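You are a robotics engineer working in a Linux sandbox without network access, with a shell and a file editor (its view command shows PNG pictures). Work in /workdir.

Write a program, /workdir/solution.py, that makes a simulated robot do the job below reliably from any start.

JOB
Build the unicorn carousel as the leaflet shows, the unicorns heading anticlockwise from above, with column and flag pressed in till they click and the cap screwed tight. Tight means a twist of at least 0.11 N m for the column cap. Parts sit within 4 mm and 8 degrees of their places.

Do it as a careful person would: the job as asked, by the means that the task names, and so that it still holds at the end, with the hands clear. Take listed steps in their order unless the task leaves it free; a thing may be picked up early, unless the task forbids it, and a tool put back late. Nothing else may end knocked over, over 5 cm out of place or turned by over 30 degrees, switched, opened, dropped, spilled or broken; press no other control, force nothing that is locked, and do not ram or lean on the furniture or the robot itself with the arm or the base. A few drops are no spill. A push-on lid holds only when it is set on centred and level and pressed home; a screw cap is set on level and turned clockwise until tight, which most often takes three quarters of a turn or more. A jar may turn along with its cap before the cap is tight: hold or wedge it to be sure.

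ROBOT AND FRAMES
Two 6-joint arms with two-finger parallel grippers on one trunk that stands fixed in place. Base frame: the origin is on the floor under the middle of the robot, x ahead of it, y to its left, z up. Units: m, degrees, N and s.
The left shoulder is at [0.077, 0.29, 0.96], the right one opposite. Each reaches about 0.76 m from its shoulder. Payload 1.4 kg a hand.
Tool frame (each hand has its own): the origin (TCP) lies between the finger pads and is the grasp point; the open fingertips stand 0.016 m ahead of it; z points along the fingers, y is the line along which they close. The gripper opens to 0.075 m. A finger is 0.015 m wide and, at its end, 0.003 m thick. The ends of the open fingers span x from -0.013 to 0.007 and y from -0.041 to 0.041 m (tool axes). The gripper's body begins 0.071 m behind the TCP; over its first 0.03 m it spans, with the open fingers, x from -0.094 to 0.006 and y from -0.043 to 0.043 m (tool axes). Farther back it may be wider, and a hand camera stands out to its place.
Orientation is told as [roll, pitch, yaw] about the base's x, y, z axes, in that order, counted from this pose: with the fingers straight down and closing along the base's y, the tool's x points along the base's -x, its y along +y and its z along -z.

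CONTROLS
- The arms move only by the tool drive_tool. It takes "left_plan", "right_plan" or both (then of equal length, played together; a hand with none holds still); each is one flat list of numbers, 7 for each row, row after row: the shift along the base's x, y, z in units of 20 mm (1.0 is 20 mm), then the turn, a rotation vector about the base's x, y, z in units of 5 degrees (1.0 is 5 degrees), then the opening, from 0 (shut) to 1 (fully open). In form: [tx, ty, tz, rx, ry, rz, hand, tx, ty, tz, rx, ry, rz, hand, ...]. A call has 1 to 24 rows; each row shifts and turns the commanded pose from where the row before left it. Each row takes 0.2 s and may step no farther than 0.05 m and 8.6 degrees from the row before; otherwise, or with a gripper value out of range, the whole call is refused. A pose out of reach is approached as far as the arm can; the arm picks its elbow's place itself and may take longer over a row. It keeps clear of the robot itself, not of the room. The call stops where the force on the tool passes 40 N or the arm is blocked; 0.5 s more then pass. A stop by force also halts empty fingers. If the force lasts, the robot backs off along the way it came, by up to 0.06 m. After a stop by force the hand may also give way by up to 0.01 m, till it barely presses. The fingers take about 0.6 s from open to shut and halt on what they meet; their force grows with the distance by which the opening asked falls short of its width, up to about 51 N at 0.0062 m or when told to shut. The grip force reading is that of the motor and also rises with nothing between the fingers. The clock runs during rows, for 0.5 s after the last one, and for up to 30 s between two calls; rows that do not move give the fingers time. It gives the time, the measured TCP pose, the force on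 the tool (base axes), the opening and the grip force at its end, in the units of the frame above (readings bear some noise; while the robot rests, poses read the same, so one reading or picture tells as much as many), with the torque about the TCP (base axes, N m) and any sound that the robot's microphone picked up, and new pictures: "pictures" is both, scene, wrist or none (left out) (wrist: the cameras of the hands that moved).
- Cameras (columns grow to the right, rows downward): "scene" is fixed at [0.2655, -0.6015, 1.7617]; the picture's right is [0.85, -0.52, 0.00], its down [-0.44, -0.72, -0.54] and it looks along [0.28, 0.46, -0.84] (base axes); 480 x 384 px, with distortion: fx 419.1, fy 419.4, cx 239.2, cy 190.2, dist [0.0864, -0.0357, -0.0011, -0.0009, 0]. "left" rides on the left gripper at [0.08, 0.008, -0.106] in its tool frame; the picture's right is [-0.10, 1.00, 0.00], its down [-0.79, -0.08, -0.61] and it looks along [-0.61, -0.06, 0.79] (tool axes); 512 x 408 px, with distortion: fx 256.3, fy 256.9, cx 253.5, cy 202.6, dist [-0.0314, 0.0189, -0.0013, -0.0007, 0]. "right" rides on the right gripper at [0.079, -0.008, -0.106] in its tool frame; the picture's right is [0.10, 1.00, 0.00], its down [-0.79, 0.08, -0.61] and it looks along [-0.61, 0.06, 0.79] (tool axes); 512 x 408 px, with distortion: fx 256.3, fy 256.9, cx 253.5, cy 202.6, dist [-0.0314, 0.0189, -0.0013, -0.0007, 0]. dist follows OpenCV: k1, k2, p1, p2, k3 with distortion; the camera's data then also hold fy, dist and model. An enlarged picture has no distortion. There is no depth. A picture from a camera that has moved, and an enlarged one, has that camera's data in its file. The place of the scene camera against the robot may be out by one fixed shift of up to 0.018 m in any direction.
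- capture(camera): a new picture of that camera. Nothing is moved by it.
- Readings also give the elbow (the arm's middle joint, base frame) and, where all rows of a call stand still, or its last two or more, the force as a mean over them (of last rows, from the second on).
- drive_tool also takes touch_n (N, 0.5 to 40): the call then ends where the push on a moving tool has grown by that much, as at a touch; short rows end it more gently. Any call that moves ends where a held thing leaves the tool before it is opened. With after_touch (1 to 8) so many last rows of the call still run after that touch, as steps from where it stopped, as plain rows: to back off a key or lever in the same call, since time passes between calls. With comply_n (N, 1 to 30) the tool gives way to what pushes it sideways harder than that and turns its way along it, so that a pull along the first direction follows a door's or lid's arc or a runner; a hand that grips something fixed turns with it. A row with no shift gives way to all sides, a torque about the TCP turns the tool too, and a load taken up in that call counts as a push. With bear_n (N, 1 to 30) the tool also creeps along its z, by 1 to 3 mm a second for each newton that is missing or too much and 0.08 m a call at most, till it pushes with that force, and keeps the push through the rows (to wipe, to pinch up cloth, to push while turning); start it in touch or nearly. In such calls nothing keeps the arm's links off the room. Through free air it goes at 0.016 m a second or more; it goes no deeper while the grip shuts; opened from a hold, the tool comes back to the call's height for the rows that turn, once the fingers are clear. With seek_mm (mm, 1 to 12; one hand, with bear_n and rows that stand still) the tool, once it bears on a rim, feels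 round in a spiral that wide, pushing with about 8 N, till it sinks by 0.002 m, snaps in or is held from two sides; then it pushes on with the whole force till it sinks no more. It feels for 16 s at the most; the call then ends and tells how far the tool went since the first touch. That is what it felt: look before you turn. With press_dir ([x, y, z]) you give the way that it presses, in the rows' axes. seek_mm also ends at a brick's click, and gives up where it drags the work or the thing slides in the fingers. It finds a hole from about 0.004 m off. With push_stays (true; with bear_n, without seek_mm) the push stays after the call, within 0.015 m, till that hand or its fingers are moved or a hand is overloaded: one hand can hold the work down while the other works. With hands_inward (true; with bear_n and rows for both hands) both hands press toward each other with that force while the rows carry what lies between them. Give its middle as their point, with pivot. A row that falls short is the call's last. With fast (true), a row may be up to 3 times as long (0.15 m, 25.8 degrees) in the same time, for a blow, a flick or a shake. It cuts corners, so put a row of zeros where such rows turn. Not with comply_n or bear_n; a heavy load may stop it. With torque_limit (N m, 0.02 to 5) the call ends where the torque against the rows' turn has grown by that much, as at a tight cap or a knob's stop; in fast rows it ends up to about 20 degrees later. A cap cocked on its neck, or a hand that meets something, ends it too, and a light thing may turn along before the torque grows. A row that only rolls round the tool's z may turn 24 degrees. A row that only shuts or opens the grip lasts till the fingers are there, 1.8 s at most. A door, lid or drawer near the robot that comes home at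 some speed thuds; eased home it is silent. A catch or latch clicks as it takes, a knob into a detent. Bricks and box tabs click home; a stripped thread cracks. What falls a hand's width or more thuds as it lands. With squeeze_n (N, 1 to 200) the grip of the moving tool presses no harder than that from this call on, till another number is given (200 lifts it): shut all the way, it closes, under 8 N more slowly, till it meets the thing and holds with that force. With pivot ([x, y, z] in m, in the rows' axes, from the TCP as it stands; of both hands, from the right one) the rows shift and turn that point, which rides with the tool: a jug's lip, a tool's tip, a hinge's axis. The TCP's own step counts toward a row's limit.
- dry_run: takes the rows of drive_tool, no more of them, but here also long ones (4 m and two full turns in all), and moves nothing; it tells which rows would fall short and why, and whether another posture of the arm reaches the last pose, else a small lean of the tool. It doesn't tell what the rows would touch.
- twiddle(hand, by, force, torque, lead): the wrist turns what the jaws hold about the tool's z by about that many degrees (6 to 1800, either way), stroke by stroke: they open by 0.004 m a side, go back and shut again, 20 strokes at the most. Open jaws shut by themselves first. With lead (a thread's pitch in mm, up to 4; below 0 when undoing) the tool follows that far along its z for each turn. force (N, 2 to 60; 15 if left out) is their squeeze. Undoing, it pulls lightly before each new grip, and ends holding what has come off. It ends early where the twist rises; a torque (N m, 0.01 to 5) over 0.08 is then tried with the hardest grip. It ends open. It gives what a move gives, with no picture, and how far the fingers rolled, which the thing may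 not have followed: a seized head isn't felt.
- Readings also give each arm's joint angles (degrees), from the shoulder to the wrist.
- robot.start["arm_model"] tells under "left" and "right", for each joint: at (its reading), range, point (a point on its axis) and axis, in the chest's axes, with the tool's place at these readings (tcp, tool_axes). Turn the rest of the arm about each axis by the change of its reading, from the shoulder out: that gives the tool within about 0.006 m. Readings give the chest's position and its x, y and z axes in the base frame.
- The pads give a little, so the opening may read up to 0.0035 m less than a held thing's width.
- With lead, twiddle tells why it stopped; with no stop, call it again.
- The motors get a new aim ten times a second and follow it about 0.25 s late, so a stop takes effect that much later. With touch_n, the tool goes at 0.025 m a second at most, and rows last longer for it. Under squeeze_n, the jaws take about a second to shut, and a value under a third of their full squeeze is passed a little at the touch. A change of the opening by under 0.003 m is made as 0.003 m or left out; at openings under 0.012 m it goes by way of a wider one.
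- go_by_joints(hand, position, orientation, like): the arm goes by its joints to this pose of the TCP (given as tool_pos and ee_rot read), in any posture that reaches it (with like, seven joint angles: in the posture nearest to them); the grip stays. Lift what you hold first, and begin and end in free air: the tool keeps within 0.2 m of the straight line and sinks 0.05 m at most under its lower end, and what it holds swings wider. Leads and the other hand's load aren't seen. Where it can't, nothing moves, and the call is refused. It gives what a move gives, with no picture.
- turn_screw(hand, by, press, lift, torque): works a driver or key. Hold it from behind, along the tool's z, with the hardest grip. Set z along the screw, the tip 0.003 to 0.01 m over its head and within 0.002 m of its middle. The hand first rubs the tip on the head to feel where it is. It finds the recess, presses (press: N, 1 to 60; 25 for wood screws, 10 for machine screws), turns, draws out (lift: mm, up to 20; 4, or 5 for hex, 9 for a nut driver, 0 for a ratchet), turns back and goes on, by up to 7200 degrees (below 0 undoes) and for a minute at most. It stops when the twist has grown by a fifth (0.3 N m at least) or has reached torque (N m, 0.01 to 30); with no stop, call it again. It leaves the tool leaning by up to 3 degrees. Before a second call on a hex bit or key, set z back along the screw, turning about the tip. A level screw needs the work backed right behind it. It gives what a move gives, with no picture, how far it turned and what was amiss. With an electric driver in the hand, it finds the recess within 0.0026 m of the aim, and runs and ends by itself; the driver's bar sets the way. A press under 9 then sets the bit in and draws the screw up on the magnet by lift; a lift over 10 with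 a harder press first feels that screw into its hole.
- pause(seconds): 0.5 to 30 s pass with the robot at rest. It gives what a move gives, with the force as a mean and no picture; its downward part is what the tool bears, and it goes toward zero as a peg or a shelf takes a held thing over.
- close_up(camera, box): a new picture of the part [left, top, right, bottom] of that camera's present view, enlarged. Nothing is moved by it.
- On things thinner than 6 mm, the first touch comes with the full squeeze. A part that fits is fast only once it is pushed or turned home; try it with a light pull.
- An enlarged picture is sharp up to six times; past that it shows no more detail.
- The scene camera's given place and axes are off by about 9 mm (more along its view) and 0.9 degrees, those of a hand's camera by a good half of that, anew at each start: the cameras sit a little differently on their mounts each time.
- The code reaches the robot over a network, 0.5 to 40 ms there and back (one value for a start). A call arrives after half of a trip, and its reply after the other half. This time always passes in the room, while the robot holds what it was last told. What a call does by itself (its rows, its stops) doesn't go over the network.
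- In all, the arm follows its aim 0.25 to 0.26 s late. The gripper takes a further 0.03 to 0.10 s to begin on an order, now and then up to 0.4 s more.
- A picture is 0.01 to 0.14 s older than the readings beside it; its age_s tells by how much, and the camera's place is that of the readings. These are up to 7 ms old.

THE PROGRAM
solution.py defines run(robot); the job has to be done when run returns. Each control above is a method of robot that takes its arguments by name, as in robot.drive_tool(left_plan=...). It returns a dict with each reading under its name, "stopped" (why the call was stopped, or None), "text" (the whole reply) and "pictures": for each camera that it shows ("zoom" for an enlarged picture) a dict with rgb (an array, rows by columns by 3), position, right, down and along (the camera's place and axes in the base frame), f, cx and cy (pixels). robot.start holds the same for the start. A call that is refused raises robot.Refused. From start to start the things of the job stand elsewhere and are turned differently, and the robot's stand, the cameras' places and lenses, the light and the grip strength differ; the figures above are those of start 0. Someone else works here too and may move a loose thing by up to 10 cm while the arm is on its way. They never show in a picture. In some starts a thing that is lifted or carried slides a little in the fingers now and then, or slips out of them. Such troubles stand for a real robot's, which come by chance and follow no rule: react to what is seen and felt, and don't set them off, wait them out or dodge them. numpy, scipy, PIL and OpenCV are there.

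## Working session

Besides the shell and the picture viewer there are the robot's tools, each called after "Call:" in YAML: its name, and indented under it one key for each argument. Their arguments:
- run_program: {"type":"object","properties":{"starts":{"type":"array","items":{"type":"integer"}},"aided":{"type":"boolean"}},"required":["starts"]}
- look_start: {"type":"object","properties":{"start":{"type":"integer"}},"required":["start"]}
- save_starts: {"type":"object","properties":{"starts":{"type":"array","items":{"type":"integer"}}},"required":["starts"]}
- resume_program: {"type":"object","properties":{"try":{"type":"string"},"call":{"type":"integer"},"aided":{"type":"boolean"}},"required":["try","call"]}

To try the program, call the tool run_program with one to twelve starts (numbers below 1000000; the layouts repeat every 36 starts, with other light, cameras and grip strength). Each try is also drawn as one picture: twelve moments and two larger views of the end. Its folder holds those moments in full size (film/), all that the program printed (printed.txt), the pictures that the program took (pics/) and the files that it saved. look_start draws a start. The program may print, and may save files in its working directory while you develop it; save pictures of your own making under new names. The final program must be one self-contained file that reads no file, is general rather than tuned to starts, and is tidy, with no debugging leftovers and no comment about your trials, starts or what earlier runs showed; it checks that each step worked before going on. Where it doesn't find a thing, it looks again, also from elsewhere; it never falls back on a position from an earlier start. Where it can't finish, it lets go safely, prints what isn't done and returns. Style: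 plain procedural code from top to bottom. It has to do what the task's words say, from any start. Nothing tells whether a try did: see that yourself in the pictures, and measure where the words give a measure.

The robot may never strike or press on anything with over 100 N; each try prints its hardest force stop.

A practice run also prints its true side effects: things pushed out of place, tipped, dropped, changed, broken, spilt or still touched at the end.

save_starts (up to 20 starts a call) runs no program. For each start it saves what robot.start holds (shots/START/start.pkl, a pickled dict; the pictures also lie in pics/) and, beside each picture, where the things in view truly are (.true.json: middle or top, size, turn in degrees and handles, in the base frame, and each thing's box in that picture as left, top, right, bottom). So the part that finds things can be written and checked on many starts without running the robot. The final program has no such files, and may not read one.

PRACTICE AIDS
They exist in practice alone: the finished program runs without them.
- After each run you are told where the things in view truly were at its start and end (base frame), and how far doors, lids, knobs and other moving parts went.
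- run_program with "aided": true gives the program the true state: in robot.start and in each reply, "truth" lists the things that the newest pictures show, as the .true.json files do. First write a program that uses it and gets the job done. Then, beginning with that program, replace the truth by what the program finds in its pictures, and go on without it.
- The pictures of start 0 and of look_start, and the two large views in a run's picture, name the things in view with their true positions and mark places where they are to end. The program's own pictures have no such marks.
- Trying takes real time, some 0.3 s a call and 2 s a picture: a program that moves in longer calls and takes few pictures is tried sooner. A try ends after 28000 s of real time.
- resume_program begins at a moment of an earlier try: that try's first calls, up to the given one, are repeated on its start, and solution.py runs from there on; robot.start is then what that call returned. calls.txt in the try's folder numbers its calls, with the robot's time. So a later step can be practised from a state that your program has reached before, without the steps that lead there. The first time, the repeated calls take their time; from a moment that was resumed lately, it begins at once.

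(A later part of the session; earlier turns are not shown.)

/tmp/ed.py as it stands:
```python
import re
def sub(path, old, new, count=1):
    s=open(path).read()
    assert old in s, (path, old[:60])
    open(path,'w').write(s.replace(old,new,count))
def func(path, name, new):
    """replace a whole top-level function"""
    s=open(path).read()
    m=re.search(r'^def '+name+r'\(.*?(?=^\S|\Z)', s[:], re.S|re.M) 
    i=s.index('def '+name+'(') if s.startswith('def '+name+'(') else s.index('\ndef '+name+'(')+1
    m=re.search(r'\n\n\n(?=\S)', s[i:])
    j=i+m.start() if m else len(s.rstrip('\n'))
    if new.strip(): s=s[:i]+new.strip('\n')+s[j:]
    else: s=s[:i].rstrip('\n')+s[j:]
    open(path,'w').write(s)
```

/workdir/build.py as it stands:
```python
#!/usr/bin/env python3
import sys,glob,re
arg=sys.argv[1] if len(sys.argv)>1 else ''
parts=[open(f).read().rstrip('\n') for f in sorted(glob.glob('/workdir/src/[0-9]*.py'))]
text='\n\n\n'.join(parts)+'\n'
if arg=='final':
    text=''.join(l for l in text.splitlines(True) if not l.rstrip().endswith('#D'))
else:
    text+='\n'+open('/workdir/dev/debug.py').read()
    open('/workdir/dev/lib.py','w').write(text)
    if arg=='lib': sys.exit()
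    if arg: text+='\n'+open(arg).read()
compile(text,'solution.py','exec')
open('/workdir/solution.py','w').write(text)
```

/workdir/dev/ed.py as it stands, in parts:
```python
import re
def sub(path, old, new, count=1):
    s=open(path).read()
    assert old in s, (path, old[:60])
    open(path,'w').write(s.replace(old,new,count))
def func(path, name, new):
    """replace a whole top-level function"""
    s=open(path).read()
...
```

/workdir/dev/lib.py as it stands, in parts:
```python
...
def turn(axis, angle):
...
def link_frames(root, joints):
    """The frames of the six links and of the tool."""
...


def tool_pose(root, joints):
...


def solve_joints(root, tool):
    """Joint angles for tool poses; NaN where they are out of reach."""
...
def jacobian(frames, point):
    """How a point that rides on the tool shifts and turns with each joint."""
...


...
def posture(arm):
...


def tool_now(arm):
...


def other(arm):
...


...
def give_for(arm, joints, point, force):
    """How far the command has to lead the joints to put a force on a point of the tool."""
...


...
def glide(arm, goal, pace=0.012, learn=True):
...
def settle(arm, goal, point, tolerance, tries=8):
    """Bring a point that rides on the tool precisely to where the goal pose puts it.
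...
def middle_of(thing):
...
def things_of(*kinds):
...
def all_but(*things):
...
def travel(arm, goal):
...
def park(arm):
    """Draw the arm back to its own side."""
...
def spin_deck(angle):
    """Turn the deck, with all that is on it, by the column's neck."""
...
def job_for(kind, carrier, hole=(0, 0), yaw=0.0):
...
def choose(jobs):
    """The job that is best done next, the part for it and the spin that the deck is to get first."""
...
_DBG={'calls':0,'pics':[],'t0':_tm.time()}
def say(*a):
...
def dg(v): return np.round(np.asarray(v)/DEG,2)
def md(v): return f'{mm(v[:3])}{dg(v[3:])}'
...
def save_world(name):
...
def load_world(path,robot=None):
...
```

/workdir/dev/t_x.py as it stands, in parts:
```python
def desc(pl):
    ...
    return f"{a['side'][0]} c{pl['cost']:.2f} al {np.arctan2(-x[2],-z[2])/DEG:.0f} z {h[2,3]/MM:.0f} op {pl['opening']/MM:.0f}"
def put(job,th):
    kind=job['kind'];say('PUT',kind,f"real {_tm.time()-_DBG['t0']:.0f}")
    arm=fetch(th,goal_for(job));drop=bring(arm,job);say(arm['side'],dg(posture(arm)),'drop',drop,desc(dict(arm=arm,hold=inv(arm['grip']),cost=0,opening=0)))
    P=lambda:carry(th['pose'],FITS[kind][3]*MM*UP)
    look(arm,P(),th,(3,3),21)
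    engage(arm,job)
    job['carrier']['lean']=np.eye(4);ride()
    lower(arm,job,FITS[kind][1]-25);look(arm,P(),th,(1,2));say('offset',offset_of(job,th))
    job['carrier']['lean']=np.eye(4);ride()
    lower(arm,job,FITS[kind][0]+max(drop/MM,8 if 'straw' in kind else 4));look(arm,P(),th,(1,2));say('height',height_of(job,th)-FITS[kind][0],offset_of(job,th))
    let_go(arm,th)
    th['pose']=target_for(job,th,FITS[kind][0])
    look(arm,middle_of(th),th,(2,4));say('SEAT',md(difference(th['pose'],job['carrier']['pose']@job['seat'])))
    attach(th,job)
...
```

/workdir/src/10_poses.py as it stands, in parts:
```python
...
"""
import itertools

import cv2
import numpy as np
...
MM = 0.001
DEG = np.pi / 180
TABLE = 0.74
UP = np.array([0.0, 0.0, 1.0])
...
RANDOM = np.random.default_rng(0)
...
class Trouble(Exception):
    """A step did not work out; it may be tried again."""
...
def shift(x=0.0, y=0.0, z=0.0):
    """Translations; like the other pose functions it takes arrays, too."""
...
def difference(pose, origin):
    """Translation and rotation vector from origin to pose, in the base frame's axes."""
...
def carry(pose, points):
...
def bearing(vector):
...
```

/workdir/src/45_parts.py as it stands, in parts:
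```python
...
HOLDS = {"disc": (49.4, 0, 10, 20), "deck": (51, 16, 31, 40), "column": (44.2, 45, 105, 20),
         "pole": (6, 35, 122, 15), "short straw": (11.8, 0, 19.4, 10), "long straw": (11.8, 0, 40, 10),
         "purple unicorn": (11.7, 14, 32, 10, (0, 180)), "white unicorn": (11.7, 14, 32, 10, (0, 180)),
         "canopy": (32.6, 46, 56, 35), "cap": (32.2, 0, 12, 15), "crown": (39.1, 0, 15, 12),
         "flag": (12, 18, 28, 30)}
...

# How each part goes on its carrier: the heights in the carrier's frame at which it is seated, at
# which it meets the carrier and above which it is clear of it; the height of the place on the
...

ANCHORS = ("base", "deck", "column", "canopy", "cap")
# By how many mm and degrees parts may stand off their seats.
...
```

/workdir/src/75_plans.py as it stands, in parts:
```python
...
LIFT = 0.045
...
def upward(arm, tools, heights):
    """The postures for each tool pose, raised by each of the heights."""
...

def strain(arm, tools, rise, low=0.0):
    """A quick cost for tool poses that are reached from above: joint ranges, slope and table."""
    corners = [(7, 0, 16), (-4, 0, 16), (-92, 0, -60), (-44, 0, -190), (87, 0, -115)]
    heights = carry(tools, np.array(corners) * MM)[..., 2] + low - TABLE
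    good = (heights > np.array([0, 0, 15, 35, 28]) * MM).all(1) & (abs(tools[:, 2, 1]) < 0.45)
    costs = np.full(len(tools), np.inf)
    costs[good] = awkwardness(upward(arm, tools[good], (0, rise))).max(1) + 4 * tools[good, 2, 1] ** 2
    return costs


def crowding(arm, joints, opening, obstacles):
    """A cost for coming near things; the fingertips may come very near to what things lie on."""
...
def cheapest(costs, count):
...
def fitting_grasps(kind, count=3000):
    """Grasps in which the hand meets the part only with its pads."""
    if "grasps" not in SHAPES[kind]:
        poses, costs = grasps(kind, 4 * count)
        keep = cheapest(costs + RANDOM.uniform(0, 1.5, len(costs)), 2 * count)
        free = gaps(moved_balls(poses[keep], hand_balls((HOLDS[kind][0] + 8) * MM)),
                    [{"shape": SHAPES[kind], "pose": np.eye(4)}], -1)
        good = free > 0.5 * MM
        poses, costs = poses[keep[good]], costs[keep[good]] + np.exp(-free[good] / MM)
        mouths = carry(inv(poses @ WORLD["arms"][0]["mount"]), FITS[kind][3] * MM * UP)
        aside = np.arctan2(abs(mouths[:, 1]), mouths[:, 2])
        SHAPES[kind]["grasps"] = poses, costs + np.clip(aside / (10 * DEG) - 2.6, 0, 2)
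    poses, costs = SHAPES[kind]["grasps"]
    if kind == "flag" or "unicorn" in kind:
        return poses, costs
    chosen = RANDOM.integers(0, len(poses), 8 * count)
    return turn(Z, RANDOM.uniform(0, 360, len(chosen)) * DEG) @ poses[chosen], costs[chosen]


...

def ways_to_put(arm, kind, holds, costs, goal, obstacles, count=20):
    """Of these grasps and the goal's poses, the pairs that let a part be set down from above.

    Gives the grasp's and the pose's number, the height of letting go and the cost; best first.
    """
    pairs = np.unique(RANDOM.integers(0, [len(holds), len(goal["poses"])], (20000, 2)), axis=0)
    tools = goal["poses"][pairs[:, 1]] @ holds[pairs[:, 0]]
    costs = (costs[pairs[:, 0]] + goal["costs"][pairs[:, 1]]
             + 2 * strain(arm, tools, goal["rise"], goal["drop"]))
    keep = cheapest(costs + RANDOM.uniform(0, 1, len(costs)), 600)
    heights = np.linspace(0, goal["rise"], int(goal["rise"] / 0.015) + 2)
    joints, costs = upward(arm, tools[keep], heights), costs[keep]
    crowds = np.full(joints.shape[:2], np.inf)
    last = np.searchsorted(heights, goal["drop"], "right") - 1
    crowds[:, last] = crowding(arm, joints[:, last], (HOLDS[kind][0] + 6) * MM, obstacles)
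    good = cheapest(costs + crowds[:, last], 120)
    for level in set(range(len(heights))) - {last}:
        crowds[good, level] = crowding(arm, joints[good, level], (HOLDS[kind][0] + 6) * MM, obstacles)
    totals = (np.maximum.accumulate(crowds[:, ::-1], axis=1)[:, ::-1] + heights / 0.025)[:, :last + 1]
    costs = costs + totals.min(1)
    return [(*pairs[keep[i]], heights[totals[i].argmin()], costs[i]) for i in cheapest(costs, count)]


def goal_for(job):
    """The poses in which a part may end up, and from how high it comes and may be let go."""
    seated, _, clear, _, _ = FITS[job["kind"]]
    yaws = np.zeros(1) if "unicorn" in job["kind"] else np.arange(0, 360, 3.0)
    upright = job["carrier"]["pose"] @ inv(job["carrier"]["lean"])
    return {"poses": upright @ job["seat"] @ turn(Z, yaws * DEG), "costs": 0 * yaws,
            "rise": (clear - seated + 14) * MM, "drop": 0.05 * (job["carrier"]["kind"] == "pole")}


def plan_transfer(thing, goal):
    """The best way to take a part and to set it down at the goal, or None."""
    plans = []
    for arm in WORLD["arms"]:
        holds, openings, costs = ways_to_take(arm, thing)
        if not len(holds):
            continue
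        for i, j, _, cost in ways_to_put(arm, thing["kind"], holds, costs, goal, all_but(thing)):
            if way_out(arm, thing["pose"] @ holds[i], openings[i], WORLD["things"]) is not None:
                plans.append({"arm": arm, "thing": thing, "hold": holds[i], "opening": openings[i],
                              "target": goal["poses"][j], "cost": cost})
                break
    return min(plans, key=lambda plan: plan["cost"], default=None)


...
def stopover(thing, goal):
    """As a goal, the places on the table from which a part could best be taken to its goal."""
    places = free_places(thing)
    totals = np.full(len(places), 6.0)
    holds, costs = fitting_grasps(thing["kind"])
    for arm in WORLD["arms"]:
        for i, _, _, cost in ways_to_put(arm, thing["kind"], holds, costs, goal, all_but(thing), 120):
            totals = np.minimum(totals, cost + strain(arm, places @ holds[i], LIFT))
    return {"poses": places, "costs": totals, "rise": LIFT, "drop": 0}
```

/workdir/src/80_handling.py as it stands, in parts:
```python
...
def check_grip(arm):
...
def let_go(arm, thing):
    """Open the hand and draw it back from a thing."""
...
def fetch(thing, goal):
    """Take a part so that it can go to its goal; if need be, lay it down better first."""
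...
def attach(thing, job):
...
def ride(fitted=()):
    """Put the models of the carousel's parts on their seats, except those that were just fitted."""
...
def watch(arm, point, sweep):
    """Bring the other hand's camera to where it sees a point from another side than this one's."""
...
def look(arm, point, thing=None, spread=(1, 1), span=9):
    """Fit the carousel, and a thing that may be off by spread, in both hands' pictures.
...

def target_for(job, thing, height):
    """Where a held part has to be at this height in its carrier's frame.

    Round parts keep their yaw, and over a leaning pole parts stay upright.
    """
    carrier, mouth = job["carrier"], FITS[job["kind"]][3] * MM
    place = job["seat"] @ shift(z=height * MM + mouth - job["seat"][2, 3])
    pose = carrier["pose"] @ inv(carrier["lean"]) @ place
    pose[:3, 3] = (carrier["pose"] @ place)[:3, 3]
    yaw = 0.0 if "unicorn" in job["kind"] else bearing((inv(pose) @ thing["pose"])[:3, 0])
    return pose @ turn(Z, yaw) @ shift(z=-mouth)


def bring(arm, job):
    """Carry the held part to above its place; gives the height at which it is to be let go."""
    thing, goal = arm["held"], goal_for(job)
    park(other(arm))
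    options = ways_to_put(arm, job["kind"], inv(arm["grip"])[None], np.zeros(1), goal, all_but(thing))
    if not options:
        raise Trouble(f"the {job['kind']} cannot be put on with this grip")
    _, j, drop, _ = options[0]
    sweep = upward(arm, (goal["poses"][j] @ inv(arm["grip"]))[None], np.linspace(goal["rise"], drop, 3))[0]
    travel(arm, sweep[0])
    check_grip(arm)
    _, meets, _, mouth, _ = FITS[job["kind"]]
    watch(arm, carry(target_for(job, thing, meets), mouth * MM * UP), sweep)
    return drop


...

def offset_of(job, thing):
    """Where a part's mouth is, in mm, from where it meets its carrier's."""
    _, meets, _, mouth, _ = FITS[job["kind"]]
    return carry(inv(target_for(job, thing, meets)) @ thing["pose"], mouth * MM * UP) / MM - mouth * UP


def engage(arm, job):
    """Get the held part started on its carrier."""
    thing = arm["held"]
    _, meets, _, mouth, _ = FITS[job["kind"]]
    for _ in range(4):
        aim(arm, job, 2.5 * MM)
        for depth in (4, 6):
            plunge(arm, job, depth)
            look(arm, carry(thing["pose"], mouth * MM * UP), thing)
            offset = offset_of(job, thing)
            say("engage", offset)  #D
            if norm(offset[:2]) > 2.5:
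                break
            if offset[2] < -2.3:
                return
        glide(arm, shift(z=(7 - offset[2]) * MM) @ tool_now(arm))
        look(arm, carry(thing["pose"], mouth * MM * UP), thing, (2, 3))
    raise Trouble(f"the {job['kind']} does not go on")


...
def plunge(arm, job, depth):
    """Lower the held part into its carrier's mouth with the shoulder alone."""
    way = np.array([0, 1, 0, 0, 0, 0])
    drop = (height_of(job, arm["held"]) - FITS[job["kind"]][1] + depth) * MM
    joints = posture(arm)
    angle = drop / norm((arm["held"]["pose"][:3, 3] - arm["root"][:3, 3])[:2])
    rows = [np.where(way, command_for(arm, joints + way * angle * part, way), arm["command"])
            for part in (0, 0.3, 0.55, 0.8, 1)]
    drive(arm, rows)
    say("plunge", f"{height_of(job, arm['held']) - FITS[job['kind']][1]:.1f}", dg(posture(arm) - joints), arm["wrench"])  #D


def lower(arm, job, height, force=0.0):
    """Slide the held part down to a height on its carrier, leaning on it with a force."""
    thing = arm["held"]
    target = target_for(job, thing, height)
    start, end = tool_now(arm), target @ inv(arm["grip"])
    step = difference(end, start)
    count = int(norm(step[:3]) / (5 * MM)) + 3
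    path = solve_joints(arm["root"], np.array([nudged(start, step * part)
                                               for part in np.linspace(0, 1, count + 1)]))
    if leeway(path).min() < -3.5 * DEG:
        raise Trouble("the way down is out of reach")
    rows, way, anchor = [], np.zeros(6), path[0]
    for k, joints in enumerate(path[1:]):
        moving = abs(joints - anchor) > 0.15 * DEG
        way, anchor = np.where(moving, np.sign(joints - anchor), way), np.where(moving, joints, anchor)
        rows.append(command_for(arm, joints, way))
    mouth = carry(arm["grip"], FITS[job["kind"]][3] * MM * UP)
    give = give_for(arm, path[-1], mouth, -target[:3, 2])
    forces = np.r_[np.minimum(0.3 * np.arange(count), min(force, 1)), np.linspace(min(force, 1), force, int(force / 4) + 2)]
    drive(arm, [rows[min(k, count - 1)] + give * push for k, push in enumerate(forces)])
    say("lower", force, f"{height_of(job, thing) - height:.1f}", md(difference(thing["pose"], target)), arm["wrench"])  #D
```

View /tmp/a.png

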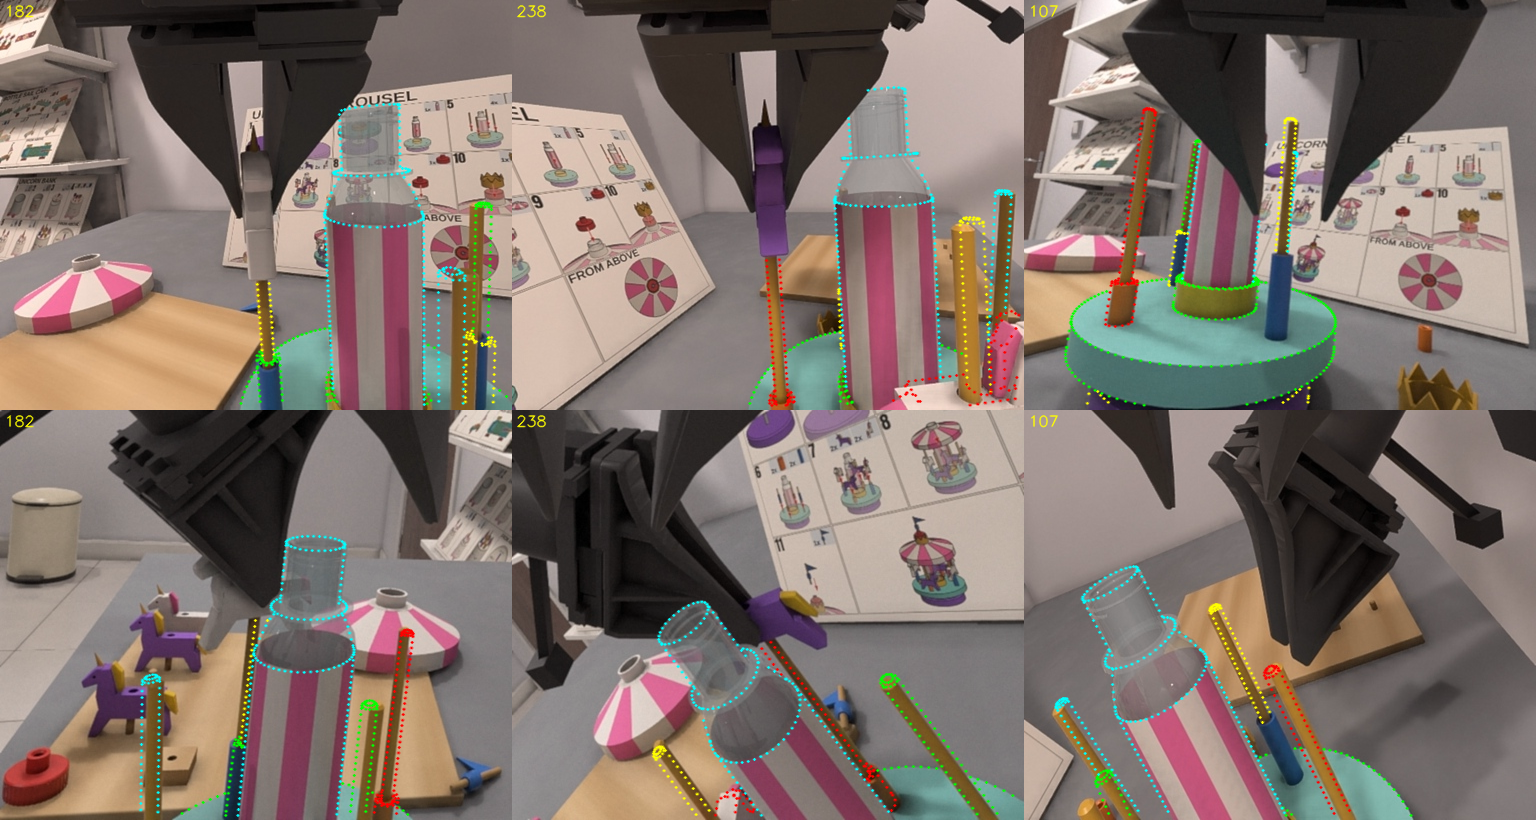

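```bash
cd /workdir; cat > /tmp/e1.py <<'EOF'
import sys; sys.path.insert(0,'/workdir/dev')
from ed import *
H='/workdir/src/80_handling.py'
func(H,'spin_model','''
def spin_model(angle):
    deck = things_of("deck")[0]
    deck.update(seat=deck["seat"] @ turn(Z, angle), pose=deck["pose"] @ turn(Z, angle))
    ride([deck])
''')
EOF
python3 /tmp/e1.py; ./build.py lib; ./py o2.py 031 85 250
```

```text
87 1.8s spin -105.4 0.82[ 0.3 -0.3] 0.85[-3.3  3.3] 0.62[-0.5  0.2] 0.77[ 3.3  3.7]
94 0.9s spin -105.2 0.80[-0.1  0.1] 0.82[-2.8  3.7] 0.29[-3.3  3.3] 0.78[ 2.5  3.8]
97 0.9s spin -105.3 0.83[-0.1 -0.1] 0.86[-3.0  3.5] 0.47[-4.2  1.8] 0.77[ 2.6  3.8]
100 0.9s spin -105.1 0.89[ 0.2 -0.3] 0.90[ 0.1  0.4] 0.46[-4.2  1.7] 0.77[ 2.6  3.9]
103 1.0s spin -105.4 0.87[ 0.1 -0.0] 0.86[ 2.3 -0.4] 0.42[-4.5  1.7] 0.79[ 3.6  3.1]
107 1.0s spin -105.5 0.91[-0.1 -0.0] 0.87[-0.2  0.2] 0.36[-4.5  1.7] 0.79[ 2.8  3.9]
135 1.6s spin 117.6 0.75[ 0.1 -0.2] 0.80[-0.5 -0.0] 0.81[ 0.0 -0.1] 0.81[ 3.3  3.2]
141 1.1s spin 117.3 0.78[ 0.1 -0.0] 0.68[ 2.2  2.8] 0.80[-0.2  0.0] 0.86[ 3.2  3.4]
144 1.2s spin 117.4 0.79[-0.1  0.0] 0.78[-0.2  0.1] 0.81[-0.2 -0.1] 0.86[ 3.8  3.2]
147 1.2s spin 117.5 0.78[-0.1 -0.0] 0.80[-0.2  0.2] 0.79[-0.2 -0.1] 0.85[ 0.5  0.1]
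150 1.2s spin 117.2 0.82[ 0.4 -0.2] 0.74[ 1.3  1.4] 0.89[-0.1  0.2] 0.82[ 3.4 -2.9]
154 1.2s spin 117.0 0.79[ 0.3 -0.1] 0.88[-0.1 -0.0] 0.83[-0.1  0.1] 0.89[ 3.1 -2.4]
169 2.0s spin 116.5 0.76[-0.7 -1.2] 0.73[ 0.0 -0.2] 0.80[-0.0  0.2] 0.69[ 3.3 -2.0]
176 1.2s spin 116.6 0.78[-0.4 -1.4] 0.79[-0.2 -0.2] 0.72[ 0.2  0.3] 0.79[ 3.2 -1.8]
179 1.2s spin 116.9 0.75[-0.3 -0.8] 0.78[-0.2 -0.1] 0.81[ 0.1  0.1] 0.77[ 3.2 -2.0]
182 1.3s spin 116.9 0.72[ 0.0 -0.4] 0.83[-0.1 -0.1] 0.79[ 0.1 -0.1] 0.76[ 3.2 -2.1]
185 1.3s spin 116.9 0.72[-0.1 -0.9] 0.84[-0.2 -0.1] 0.66[ 0.2  0.1] 0.80[ 3.2 -1.9]
191 1.3s spin 116.7 0.76[-0.8 -1.8] 0.80[-0.3 -0.2] 0.56[ 1.2 -0.6] 0.75[ 3.0 -1.9]
197 1.3s spin 116.7 0.73[-0.6 -1.6] 0.79[-0.2 -0.2] 0.70[ 0.3  0.2] 0.83[ 3.1 -1.8]
202 1.2s spin 116.9 0.74[-0.6 -1.3] 0.80[-0.1 -0.1] 0.79[ 0.2  0.0] 0.74[ 3.1 -1.9]
205 1.2s spin 116.7 0.74[-0.6 -1.7] 0.75[-0.2 -0.2] 0.69[ 0.3  0.2] 0.83[ 3.1 -1.9]
208 1.2s spin 116.7 0.73[-0.6 -1.3] 0.77[ 0.2 -0.2] 0.80[ 0.2 -0.1] 0.76[ 3.1 -1.7]
211 1.3s spin 116.9 0.74[-0.6 -1.5] 0.69[-1.3 -0.6] 0.57[ 3.4 -2.5] 0.79[ 3.0 -1.9]
214 1.3s spin 117.1 0.74[-0.6 -1.1] 0.63[-0.8 -1.1] 0.82[-0.1 -0.0] 0.86[ 3.0 -2.2]
218 1.4s spin 116.9 0.76[-0.3 -0.9] 0.70[-0.4 -0.5] 0.80[-0.0  0.2] 0.83[ 2.9 -2.2]
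230 2.0s spin 116.8 0.78[-0.4 -0.0] 0.72[-0.8  0.6] 0.79[ 0.1 -1.2] 0.70[ 1.5 -4.5]
235 1.4s spin 116.9 0.81[-0.2 -0.5] 0.85[-0.6 -0.1] 0.79[ 0.4 -0.9] 0.71[ 2.2 -3.2]
238 1.5s spin 116.8 0.82[-0.1 -0.5] 0.88[-0.5 -0.1] 0.81[ 0.4 -0.8] 0.74[ 0.3 -4.9]
241 1.3s spin 116.9 0.83[-0.5 -0.6] 0.83[-0.7  0.1] 0.78[ 0.5 -1.1] 0.72[ 0.3 -5.1]
244 1.2s spin 116.8 0.79[ 1.1 -0.6] 0.86[-0.8  0.3] 0.79[ 0.5 -1.1] 0.64[-0.3 -6.2]
247 the carousel is not as it was
```

```bash
cd /workdir; cat > /tmp/e1.py <<'EOF'
import sys; sys.path.insert(0,'/workdir/dev')
from ed import *
H='/workdir/src/80_handling.py'; P='/workdir/src/45_parts.py'; L='/workdir/src/75_plans.py'; T='/workdir/src/90_steps.py'
s=open(P).read()
i=s.index('# How each part goes on its carrier');j=s.index('ANCHORS =')
s=s[:i]+'''# How each part goes on its carrier: the heights in the carrier's frame at which it is seated, is
# let go, meets the carrier and is clear of it; the height of the place on the part that meets it;
# how exactly that has to be aimed; and the forces with which it is pushed home, one after another.
Fit = namedtuple("Fit", "seated released meets clear mouth slack forces")
FITS = {"disc": Fit(21.7, 21.7, 46, 46, 0, 0.6, (1, 2, 3)),
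        "deck": Fit(31.1, 31.1, 46, 46, 0, 0.6, (2, 4, 6)),
        "column": Fit(18, 18, 33, 34, 0, 0.7, (17, 19, 22, 25)),
        "pole": Fit(3, 3, 15, 15, 0, 0.65, (1, 1.5, 2)),
        "short straw": Fit(12, 99, 124, 124, 0, 0.6, (0, 0)),
        "long straw": Fit(12, 99, 124, 124, 0, 0.6, (0, 0)),
        "purple unicorn": Fit(17.9, 85.5, 110.5, 124, 13.5, 0.65, (0, 0)),
        "white unicorn": Fit(38.5, 85.5, 110.5, 124, 13.5, 0.65, (0, 0)),
        "canopy": Fit(86, 86, 115, 159, 44, 0.6, (1, 2, 3)),
        "cap": Fit(148, 148, 159, 159, 0, 0.6, (2, 3, 4)),
        "crown": Fit(131.6, 131.6, 171, 171, 0, 0.6, (1, 2, 3)),
        "flag": Fit(10, 10, 22.8, 22.8, 0, 0.6, (8, 12, 16, 20, 25))}

'''+s[j:]
open(P,'w').write(s)
sub('/workdir/src/10_poses.py','import itertools\n','import itertools\nfrom collections import namedtuple\n')
sub(L,'FITS[kind][3] * MM','FITS[kind].mouth * MM')
func(L,'ways_to_put','''
def ways_to_put(arm, kind, holds, costs, goal, obstacles, count=20):
    """Of these grasps and the goal's poses, the pairs that let a part be set down from above.

    Gives the grasp's and the pose's number and the cost; best first.
    """
    pairs = np.unique(RANDOM.integers(0, [len(holds), len(goal["poses"])], (20000, 2)), axis=0)
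    tools = goal["poses"][pairs[:, 1]] @ holds[pairs[:, 0]]
    costs = costs[pairs[:, 0]] + goal["costs"][pairs[:, 1]] + 2 * strain(arm, tools, goal["rise"])
    keep = cheapest(costs + RANDOM.uniform(0, 1, len(costs)), 600)
    joints = upward(arm, tools[keep], np.linspace(0, goal["rise"], int(goal["rise"] / 0.015) + 2))
    opening, costs = (HOLDS[kind][0] + 6) * MM, costs[keep]
    crowds = crowding(arm, joints[:, 0], opening, obstacles)
    good = cheapest(costs + crowds, 120)
    costs = costs[good] + np.max([crowds[good]] + [
        crowding(arm, joints[good, level], opening, obstacles)
        for level in range(1, joints.shape[1])], axis=0)
    return [(*pairs[keep[good[i]]], costs[i]) for i in cheapest(costs, count)]
''')
func(L,'goal_for','''
def goal_for(job):
    """The poses in which a part may be let go, and from how high it comes."""
    way = FITS[job["kind"]]
    yaws = np.zeros(1) if "unicorn" in job["kind"] else np.arange(0, 360, 3.0)
    place = (job["carrier"]["pose"] @ inv(job["carrier"]["lean"]) @ job["seat"]
             @ shift(z=(way.released - way.seated) * MM))
    return {"poses": place @ turn(Z, yaws * DEG), "costs": 0 * yaws,
            "rise": (way.clear - way.released + 14) * MM}
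''')
sub(L,'def strain(arm, tools, rise, low=0.0):','def strain(arm, tools, rise):')
sub(L,'[..., 2] + low - TABLE','[..., 2] - TABLE')
sub(L,'for i, j, _, cost in ways_to_put','for i, j, cost in ways_to_put')
sub(L,'for i, _, _, cost in ways_to_put','for i, _, cost in ways_to_put')
sub(L,', "rise": LIFT, "drop": 0}',', "rise": LIFT}')
sub(T,'FITS[kind][0]','FITS[kind].seated')
func(H,'target_for','''
def target_for(job, thing, height):
    """Where a held part has to be at this height in its carrier's frame.

    Round parts keep their yaw. A leaning pole is met at its top and then stood upright.
    """
    carrier, way = job["carrier"], FITS[job["kind"]]
    place = job["seat"] @ shift(z=(height + way.mouth - way.seated) * MM)
    pose = carrier["pose"] @ inv(carrier["lean"]) @ place
    if height > way.meets - 10:
        pose[:3, 3] = (carrier["pose"] @ place)[:3, 3]
    yaw = 0.0 if "unicorn" in job["kind"] else bearing((inv(pose) @ thing["pose"])[:3, 0])
    return pose @ turn(Z, yaw) @ shift(z=-way.mouth * MM)


def mouth_of(thing, pose=None):
    return carry(thing["pose"] if pose is None else pose, FITS[thing["kind"]].mouth * MM * UP)
''')
func(H,'bring','''
def bring(arm, job):
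    """Carry the held part to above its place, and the other hand to where it can watch."""
    thing, goal = arm["held"], goal_for(job)
    park(other(arm))
    options = ways_to_put(arm, job["kind"], inv(arm["grip"])[None], np.zeros(1), goal, all_but(thing))
    if not options:
        raise Trouble(f"the {job['kind']} cannot be put on with this grip")
    tool = goal["poses"][options[0][1]] @ inv(arm["grip"])
    sweep = upward(arm, tool[None], np.linspace(goal["rise"], 0, 3))[0]
    travel(arm, sweep[0])
    check_grip(arm)
    watch(arm, mouth_of(thing, target_for(job, thing, FITS[job["kind"]].meets)), sweep)
''')
func(H,'aim','''
def aim(arm, job):
    """Bring the held part's mouth to just above its carrier's, checked in pictures.

    Its last way down is to be made by the shoulder alone, whose arc is allowed for. It is aimed a
    little short, for the soft wrist lets it slide outward as soon as it touches.
    """
    thing, way = arm["held"], FITS[job["kind"]]
    yaw = 3 if "unicorn" in job["kind"] else 20
    tolerance = np.r_[way.slack * MM, way.slack * MM, 1.3 * MM, DEG, DEG, yaw * DEG]
    for attempt in range(5):
        target, point = target_for(job, thing, way.meets), mouth_of(thing, arm["grip"])
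        joints = solve_joints(arm["root"], target @ inv(arm["grip"]))
        if np.isnan(joints).any():
            raise Trouble(f"the place of the {job['kind']} is out of reach")
        frames = link_frames(arm["root"], joints)
        x, y, z = jacobian(frames, carry(frames[6], point))[:3] @ give_for(arm, joints, point, UP)
        joints[1] -= 2.5 * MM / norm((target[:3, 3] - arm["root"][:3, 3])[:2])
        short = np.array([x, y]) * -0.7 * MM / max(np.hypot(x, y), z)
        goal = shift(*short) @ tool_pose(arm["root"], joints)
        error = difference(goal @ shift(*point), tool_now(arm) @ shift(*point))
        say("aim", attempt, md(error))  #D
        if attempt and abs(error / tolerance).max() < 1.2 + 0.15 * attempt:
            return
        if norm(error[:3]) > 6 * MM:
            glide(arm, shift(z=2 * MM) @ goal)
        settle(arm, goal, point, tolerance, 5)
        say("  settled", md(difference(goal @ shift(*point), tool_now(arm) @ shift(*point))))  #D
        look(arm, mouth_of(thing, target), thing)
''')
func(H,'offset_of','''
def offset_of(job, thing, height):
    """Where a part's mouth is, in mm, from where it ought to be at a height."""
    target = target_for(job, thing, height)
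    return (mouth_of(thing) - mouth_of(thing, target)) @ target[:3, :3] / MM
''')
func(H,'engage','''
def engage(arm, job):
    """Get the held part started on its carrier."""
    thing = arm["held"]
    for _ in range(4):
        aim(arm, job)
        for depth in (4, 6):
            plunge(arm, job, depth)
            look(arm, mouth_of(thing), thing)
            offset = offset_of(job, thing, FITS[job["kind"]].meets)
            say("engage", offset)  #D
            if norm(offset[:2]) > 2.5:
                break
            if offset[2] < -2.3:
                return
        glide(arm, shift(z=(7 - offset[2]) * MM) @ tool_now(arm))
        look(arm, mouth_of(thing), thing, (2, 3))
    raise Trouble(f"the {job['kind']} does not go on")
''')
sub(H,'- FITS[job["kind"]][1] + depth)','- FITS[job["kind"]].meets + depth)')
sub(H,"- FITS[job['kind']][1]:.1f}","- FITS[job['kind']].meets:.1f}")
sub(H,'''    mouth = carry(arm["grip"], FITS[job["kind"]][3] * MM * UP)
    give = give_for(arm, path[-1], mouth, -target[:3, 2])''','''    give = give_for(arm, path[-1], mouth_of(thing, arm["grip"]), -target[:3, 2])''')
open(H,'a').write('''

def thread(arm, job):
    """Draw a straw or a unicorn a little way down its pole, so that the pole stands upright.

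    It is to slide the rest of the way by itself; pushed, it would bind and tip the deck.
    """
    thing, height = arm["held"], FITS[job["kind"]].released
    lower(arm, job, height)
    for _ in range(3):
        look(arm, mouth_of(thing), thing, (1, 2))
        offset = offset_of(job, thing, height)
        say("thread", offset)  #D
        if norm(offset[:2]) < 1.3:
            break
        settle(arm, target_for(job, thing, height + offset[2]) @ inv(arm["grip"]),
               mouth_of(thing, arm["grip"]), np.r_[0.7 * MM, 0.7 * MM, 4 * MM, [1.5 * DEG] * 3], 2)
''')
D='/workdir/dev/t_x.py'
func(D,'put','''
def put(job,th):
    kind=job['kind'];say('PUT',kind,f"real {_tm.time()-_DBG['t0']:.0f}")
    arm=fetch(th,goal_for(job));bring(arm,job);say(arm['side'],dg(posture(arm)),desc(dict(arm=arm,hold=inv(arm['grip']),cost=0,opening=0)))
    look(arm,mouth_of(th),th,(3,3),21)
    engage(arm,job)
    thread(arm,job)
    say('BEFORE',md(difference(th['pose'],target_for(job,th,FITS[kind].released))))
    let_go(arm,th)
    th['pose']=target_for(job,th,FITS[kind][0])
    look(arm,middle_of(th),th,(2,4));say('SEAT',md(difference(th['pose'],target_for(job,th,FITS[kind][0]))))
    attach(th,job)
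''')
EOF
python3 /tmp/e1.py; ./build.py dev/t_x.py; ./build.py lib
```

```text
(no output)
```

Call:
resume_program:
  try: "030_start5"
  call: 481

```text
start 5: the program crashed; ended at 938 s after 0 calls; force stops 0; side effects: none; picture: runs/032_start5/film.png
truly, at the start (base frame, m): carousel base middle [0.47, -0.022, 0.763], turned -72.0 degrees; bearing disc middle [0.449, -0.552, 0.745], turned 178.0 degrees; carousel deck middle [0.598, -0.414, 0.764], turned 131.0 degrees; carousel pole middle [0.427, -0.277, 0.811], turned -90.0 degrees; long straw middle [0.625, -0.027, 0.76], turned -78.0 degrees; foam unicorn middle [0.382, 0.332, 0.779], turned 175.0 degrees; carousel pole middle [0.427, -0.327, 0.811], turned -90.0 degrees; short straw middle [0.625, -0.132, 0.749], turned 160.0 degrees; foam unicorn middle [0.377, 0.282, 0.779], turned 175.0 degrees; carousel pole middle [0.427, -0.377, 0.811], turned -90.0 degrees; long straw middle [0.437, -0.454, 0.769], turned 39.0 degrees; foam unicorn middle [0.372, 0.232, 0.779], turned 175.0 degrees; carousel pole middle [0.427, -0.427, 0.811], turned -90.0 degrees; short straw middle [0.401, -0.173, 0.749], turned -17.0 degrees; foam unicorn middle [0.367, 0.182, 0.779], turned 175.0 degrees; striped canopy middle [0.582, 0.334, 0.774], turned -23.0 degrees
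truly, at the end (base frame, m): carousel base middle [0.47, -0.022, 0.763], turned -72.0 degrees; carousel deck middle [0.47, -0.022, 0.787], turned 73.0 degrees; carousel pole middle [0.416, -0.003, 0.837], turned -88.0 degrees; long straw middle [0.625, -0.027, 0.76], turned -78.0 degrees; foam unicorn middle [0.382, 0.332, 0.779], turned 175.0 degrees; carousel pole middle [0.449, -0.078, 0.837], turned -35.0 degrees; short straw middle [0.625, -0.132, 0.749], turned 160.0 degrees; foam unicorn middle [0.377, 0.282, 0.779], turned 175.0 degrees; carousel pole middle [0.484, 0.031, 0.837], turned -76.0 degrees; long straw middle [0.437, -0.455, 0.769], turned 39.0 degrees; foam unicorn middle [0.372, 0.232, 0.779], turned 175.0 degrees; carousel pole middle [0.525, -0.041, 0.837], turned 59.0 degrees; foam unicorn middle [0.367, 0.182, 0.779], turned 175.0 degrees; striped canopy middle [0.582, 0.334, 0.774], turned -23.0 degrees; striped column middle [0.47, -0.022, 0.869], turned 177.0 degrees; column cap middle [0.329, 0.126, 0.76], turned -24.0 degrees
Traceback (most recent call last):
KeyError: 'run'
```

```bash
cd /workdir; cat > dev/t_common.py <<'EOF'
def desc(pl):
    if pl is None: return None
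    a=pl['arm'];h=pl['hold'];z=h[:3,2];x=h[:3,0]
    return f"{a['side'][0]} c{pl['cost']:.2f} al {np.arctan2(-x[2],-z[2])/DEG:.0f} z {h[2,3]/MM:.0f} op {pl['opening']/MM:.0f}"
def put(job,th):
    kind=job['kind'];say('PUT',kind,f"real {_tm.time()-_DBG['t0']:.0f}")
    arm=fetch(th,goal_for(job));bring(arm,job);say(arm['side'],dg(posture(arm)),desc(dict(arm=arm,hold=inv(arm['grip']),cost=0,opening=0)))
    look(arm,mouth_of(th),th,(3,3),21)
    engage(arm,job)
    thread(arm,job)
    say('BEFORE',md(difference(th['pose'],target_for(job,th,FITS[kind].released))))
    let_go(arm,th)
    th['pose']=target_for(job,th,FITS[kind][0])
    look(arm,middle_of(th),th,(2,4));say('SEAT',md(difference(th['pose'],target_for(job,th,FITS[kind][0]))))
    attach(th,job)
def step(jobs,name):
    while jobs:
        job,th,spin=choose(jobs)
        if spin: spin_deck(spin)
        put(job,th);jobs=[j for j in jobs if j is not job]
    save_world('w_'+name)
EOF
cat > dev/t_x.py <<'EOF'
def run(robot):
    load_world('/workdir/runs/030_start5/w_poles.pkl',robot);_DBG['draw']=1;_DBG['looks']=1
    for p in things_of('pole'): p['seat']=shift(*p['seat'][:3,3])@turn(Z,bearing(p['seat'][:3,3])+90*DEG)
    ride()
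    try:
        P=sorted(things_of('pole'),key=lambda p:bearing(p['seat'][:3,3]))
        step([job_for(['short straw','long straw'][k%2],p) for k,p in enumerate(P)],'straws')
        step([job_for(['purple unicorn','white unicorn'][k%2],p) for k,p in enumerate(P)],'unicorns')
    except Trouble as e: print('TROUBLE',e)
EOF
cat build.py; cat dev/t_common.py dev/t_x.py > /tmp/t.py; ./build.py /tmp/t.py
```

```text
#!/usr/bin/env python3
import sys,glob,re
arg=sys.argv[1] if len(sys.argv)>1 else ''
parts=[open(f).read().rstrip('\n') for f in sorted(glob.glob('/workdir/src/[0-9]*.py'))]
text='\n\n\n'.join(parts)+'\n'
if arg=='final':
    text=''.join(l for l in text.splitlines(True) if not l.rstrip().endswith('#D'))
else:
    text+='\n'+open('/workdir/dev/debug.py').read()
    open('/workdir/dev/lib.py','w').write(text)
    if arg=='lib': sys.exit()
    if arg: text+='\n'+open(arg).read()
compile(text,'solution.py','exec')
open('/workdir/solution.py','w').write(text)
```

Call:
resume_program:
  try: "030_start5"
  call: 481

```text
start 5: the program ran to its end; ended at 1615 s after 358 calls; force stops 0; side effects: none; picture: runs/033_start5/film.png
truly, at the start (base frame, m): carousel base middle [0.47, -0.022, 0.763], turned -72.0 degrees; bearing disc middle [0.449, -0.552, 0.745], turned 178.0 degrees; carousel deck middle [0.598, -0.414, 0.764], turned 131.0 degrees; carousel pole middle [0.427, -0.277, 0.811], turned -90.0 degrees; long straw middle [0.625, -0.027, 0.76], turned -78.0 degrees; foam unicorn middle [0.382, 0.332, 0.779], turned 175.0 degrees; carousel pole middle [0.427, -0.327, 0.811], turned -90.0 degrees; short straw middle [0.625, -0.132, 0.749], turned 160.0 degrees; foam unicorn middle [0.377, 0.282, 0.779], turned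 175.0 degrees; carousel pole middle [0.427, -0.377, 0.811], turned -90.0 degrees; long straw middle [0.437, -0.454, 0.769], turned 39.0 degrees; foam unicorn middle [0.372, 0.232, 0.779], turned 175.0 degrees; carousel pole middle [0.427, -0.427, 0.811], turned -90.0 degrees; short straw middle [0.401, -0.173, 0.749], turned -17.0 degrees; foam unicorn middle [0.367, 0.182, 0.779], turned 175.0 degrees; striped canopy middle [0.582, 0.334, 0.774], turned -23.0 degrees
truly, at the end (base frame, m): carousel base middle [0.47, -0.023, 0.763], turned -72.0 degrees; carousel deck middle [0.47, -0.023, 0.787], turned -137.0 degrees; carousel pole middle [0.508, -0.064, 0.837], turned 61.0 degrees; long straw middle [0.429, -0.062, 0.807], turned 112.0 degrees; foam unicorn middle [0.509, 0.017, 0.843], turned 136.0 degrees; carousel pole middle [0.51, 0.016, 0.837], turned 118.0 degrees; short straw middle [0.431, 0.017, 0.796], turned 84.0 degrees; foam unicorn middle [0.43, 0.016, 0.822], turned -136.0 degrees; carousel pole middle [0.429, -0.062, 0.837], turned 76.0 degrees; long straw middle [0.51, 0.015, 0.807], turned 175.0 degrees; foam unicorn middle [0.431, -0.063, 0.843], turned -47.0 degrees; carousel pole middle [0.431, 0.017, 0.837], turned -151.0 degrees; foam unicorn middle [0.509, -0.063, 0.822], turned 46.0 degrees; striped canopy middle [0.583, 0.334, 0.774], turned -23.0 degrees; roof crown middle [0.516, -0.146, 0.752], turned -143.0 degrees; striped column middle [0.47, -0.023, 0.869], turned -32.0 degrees
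```

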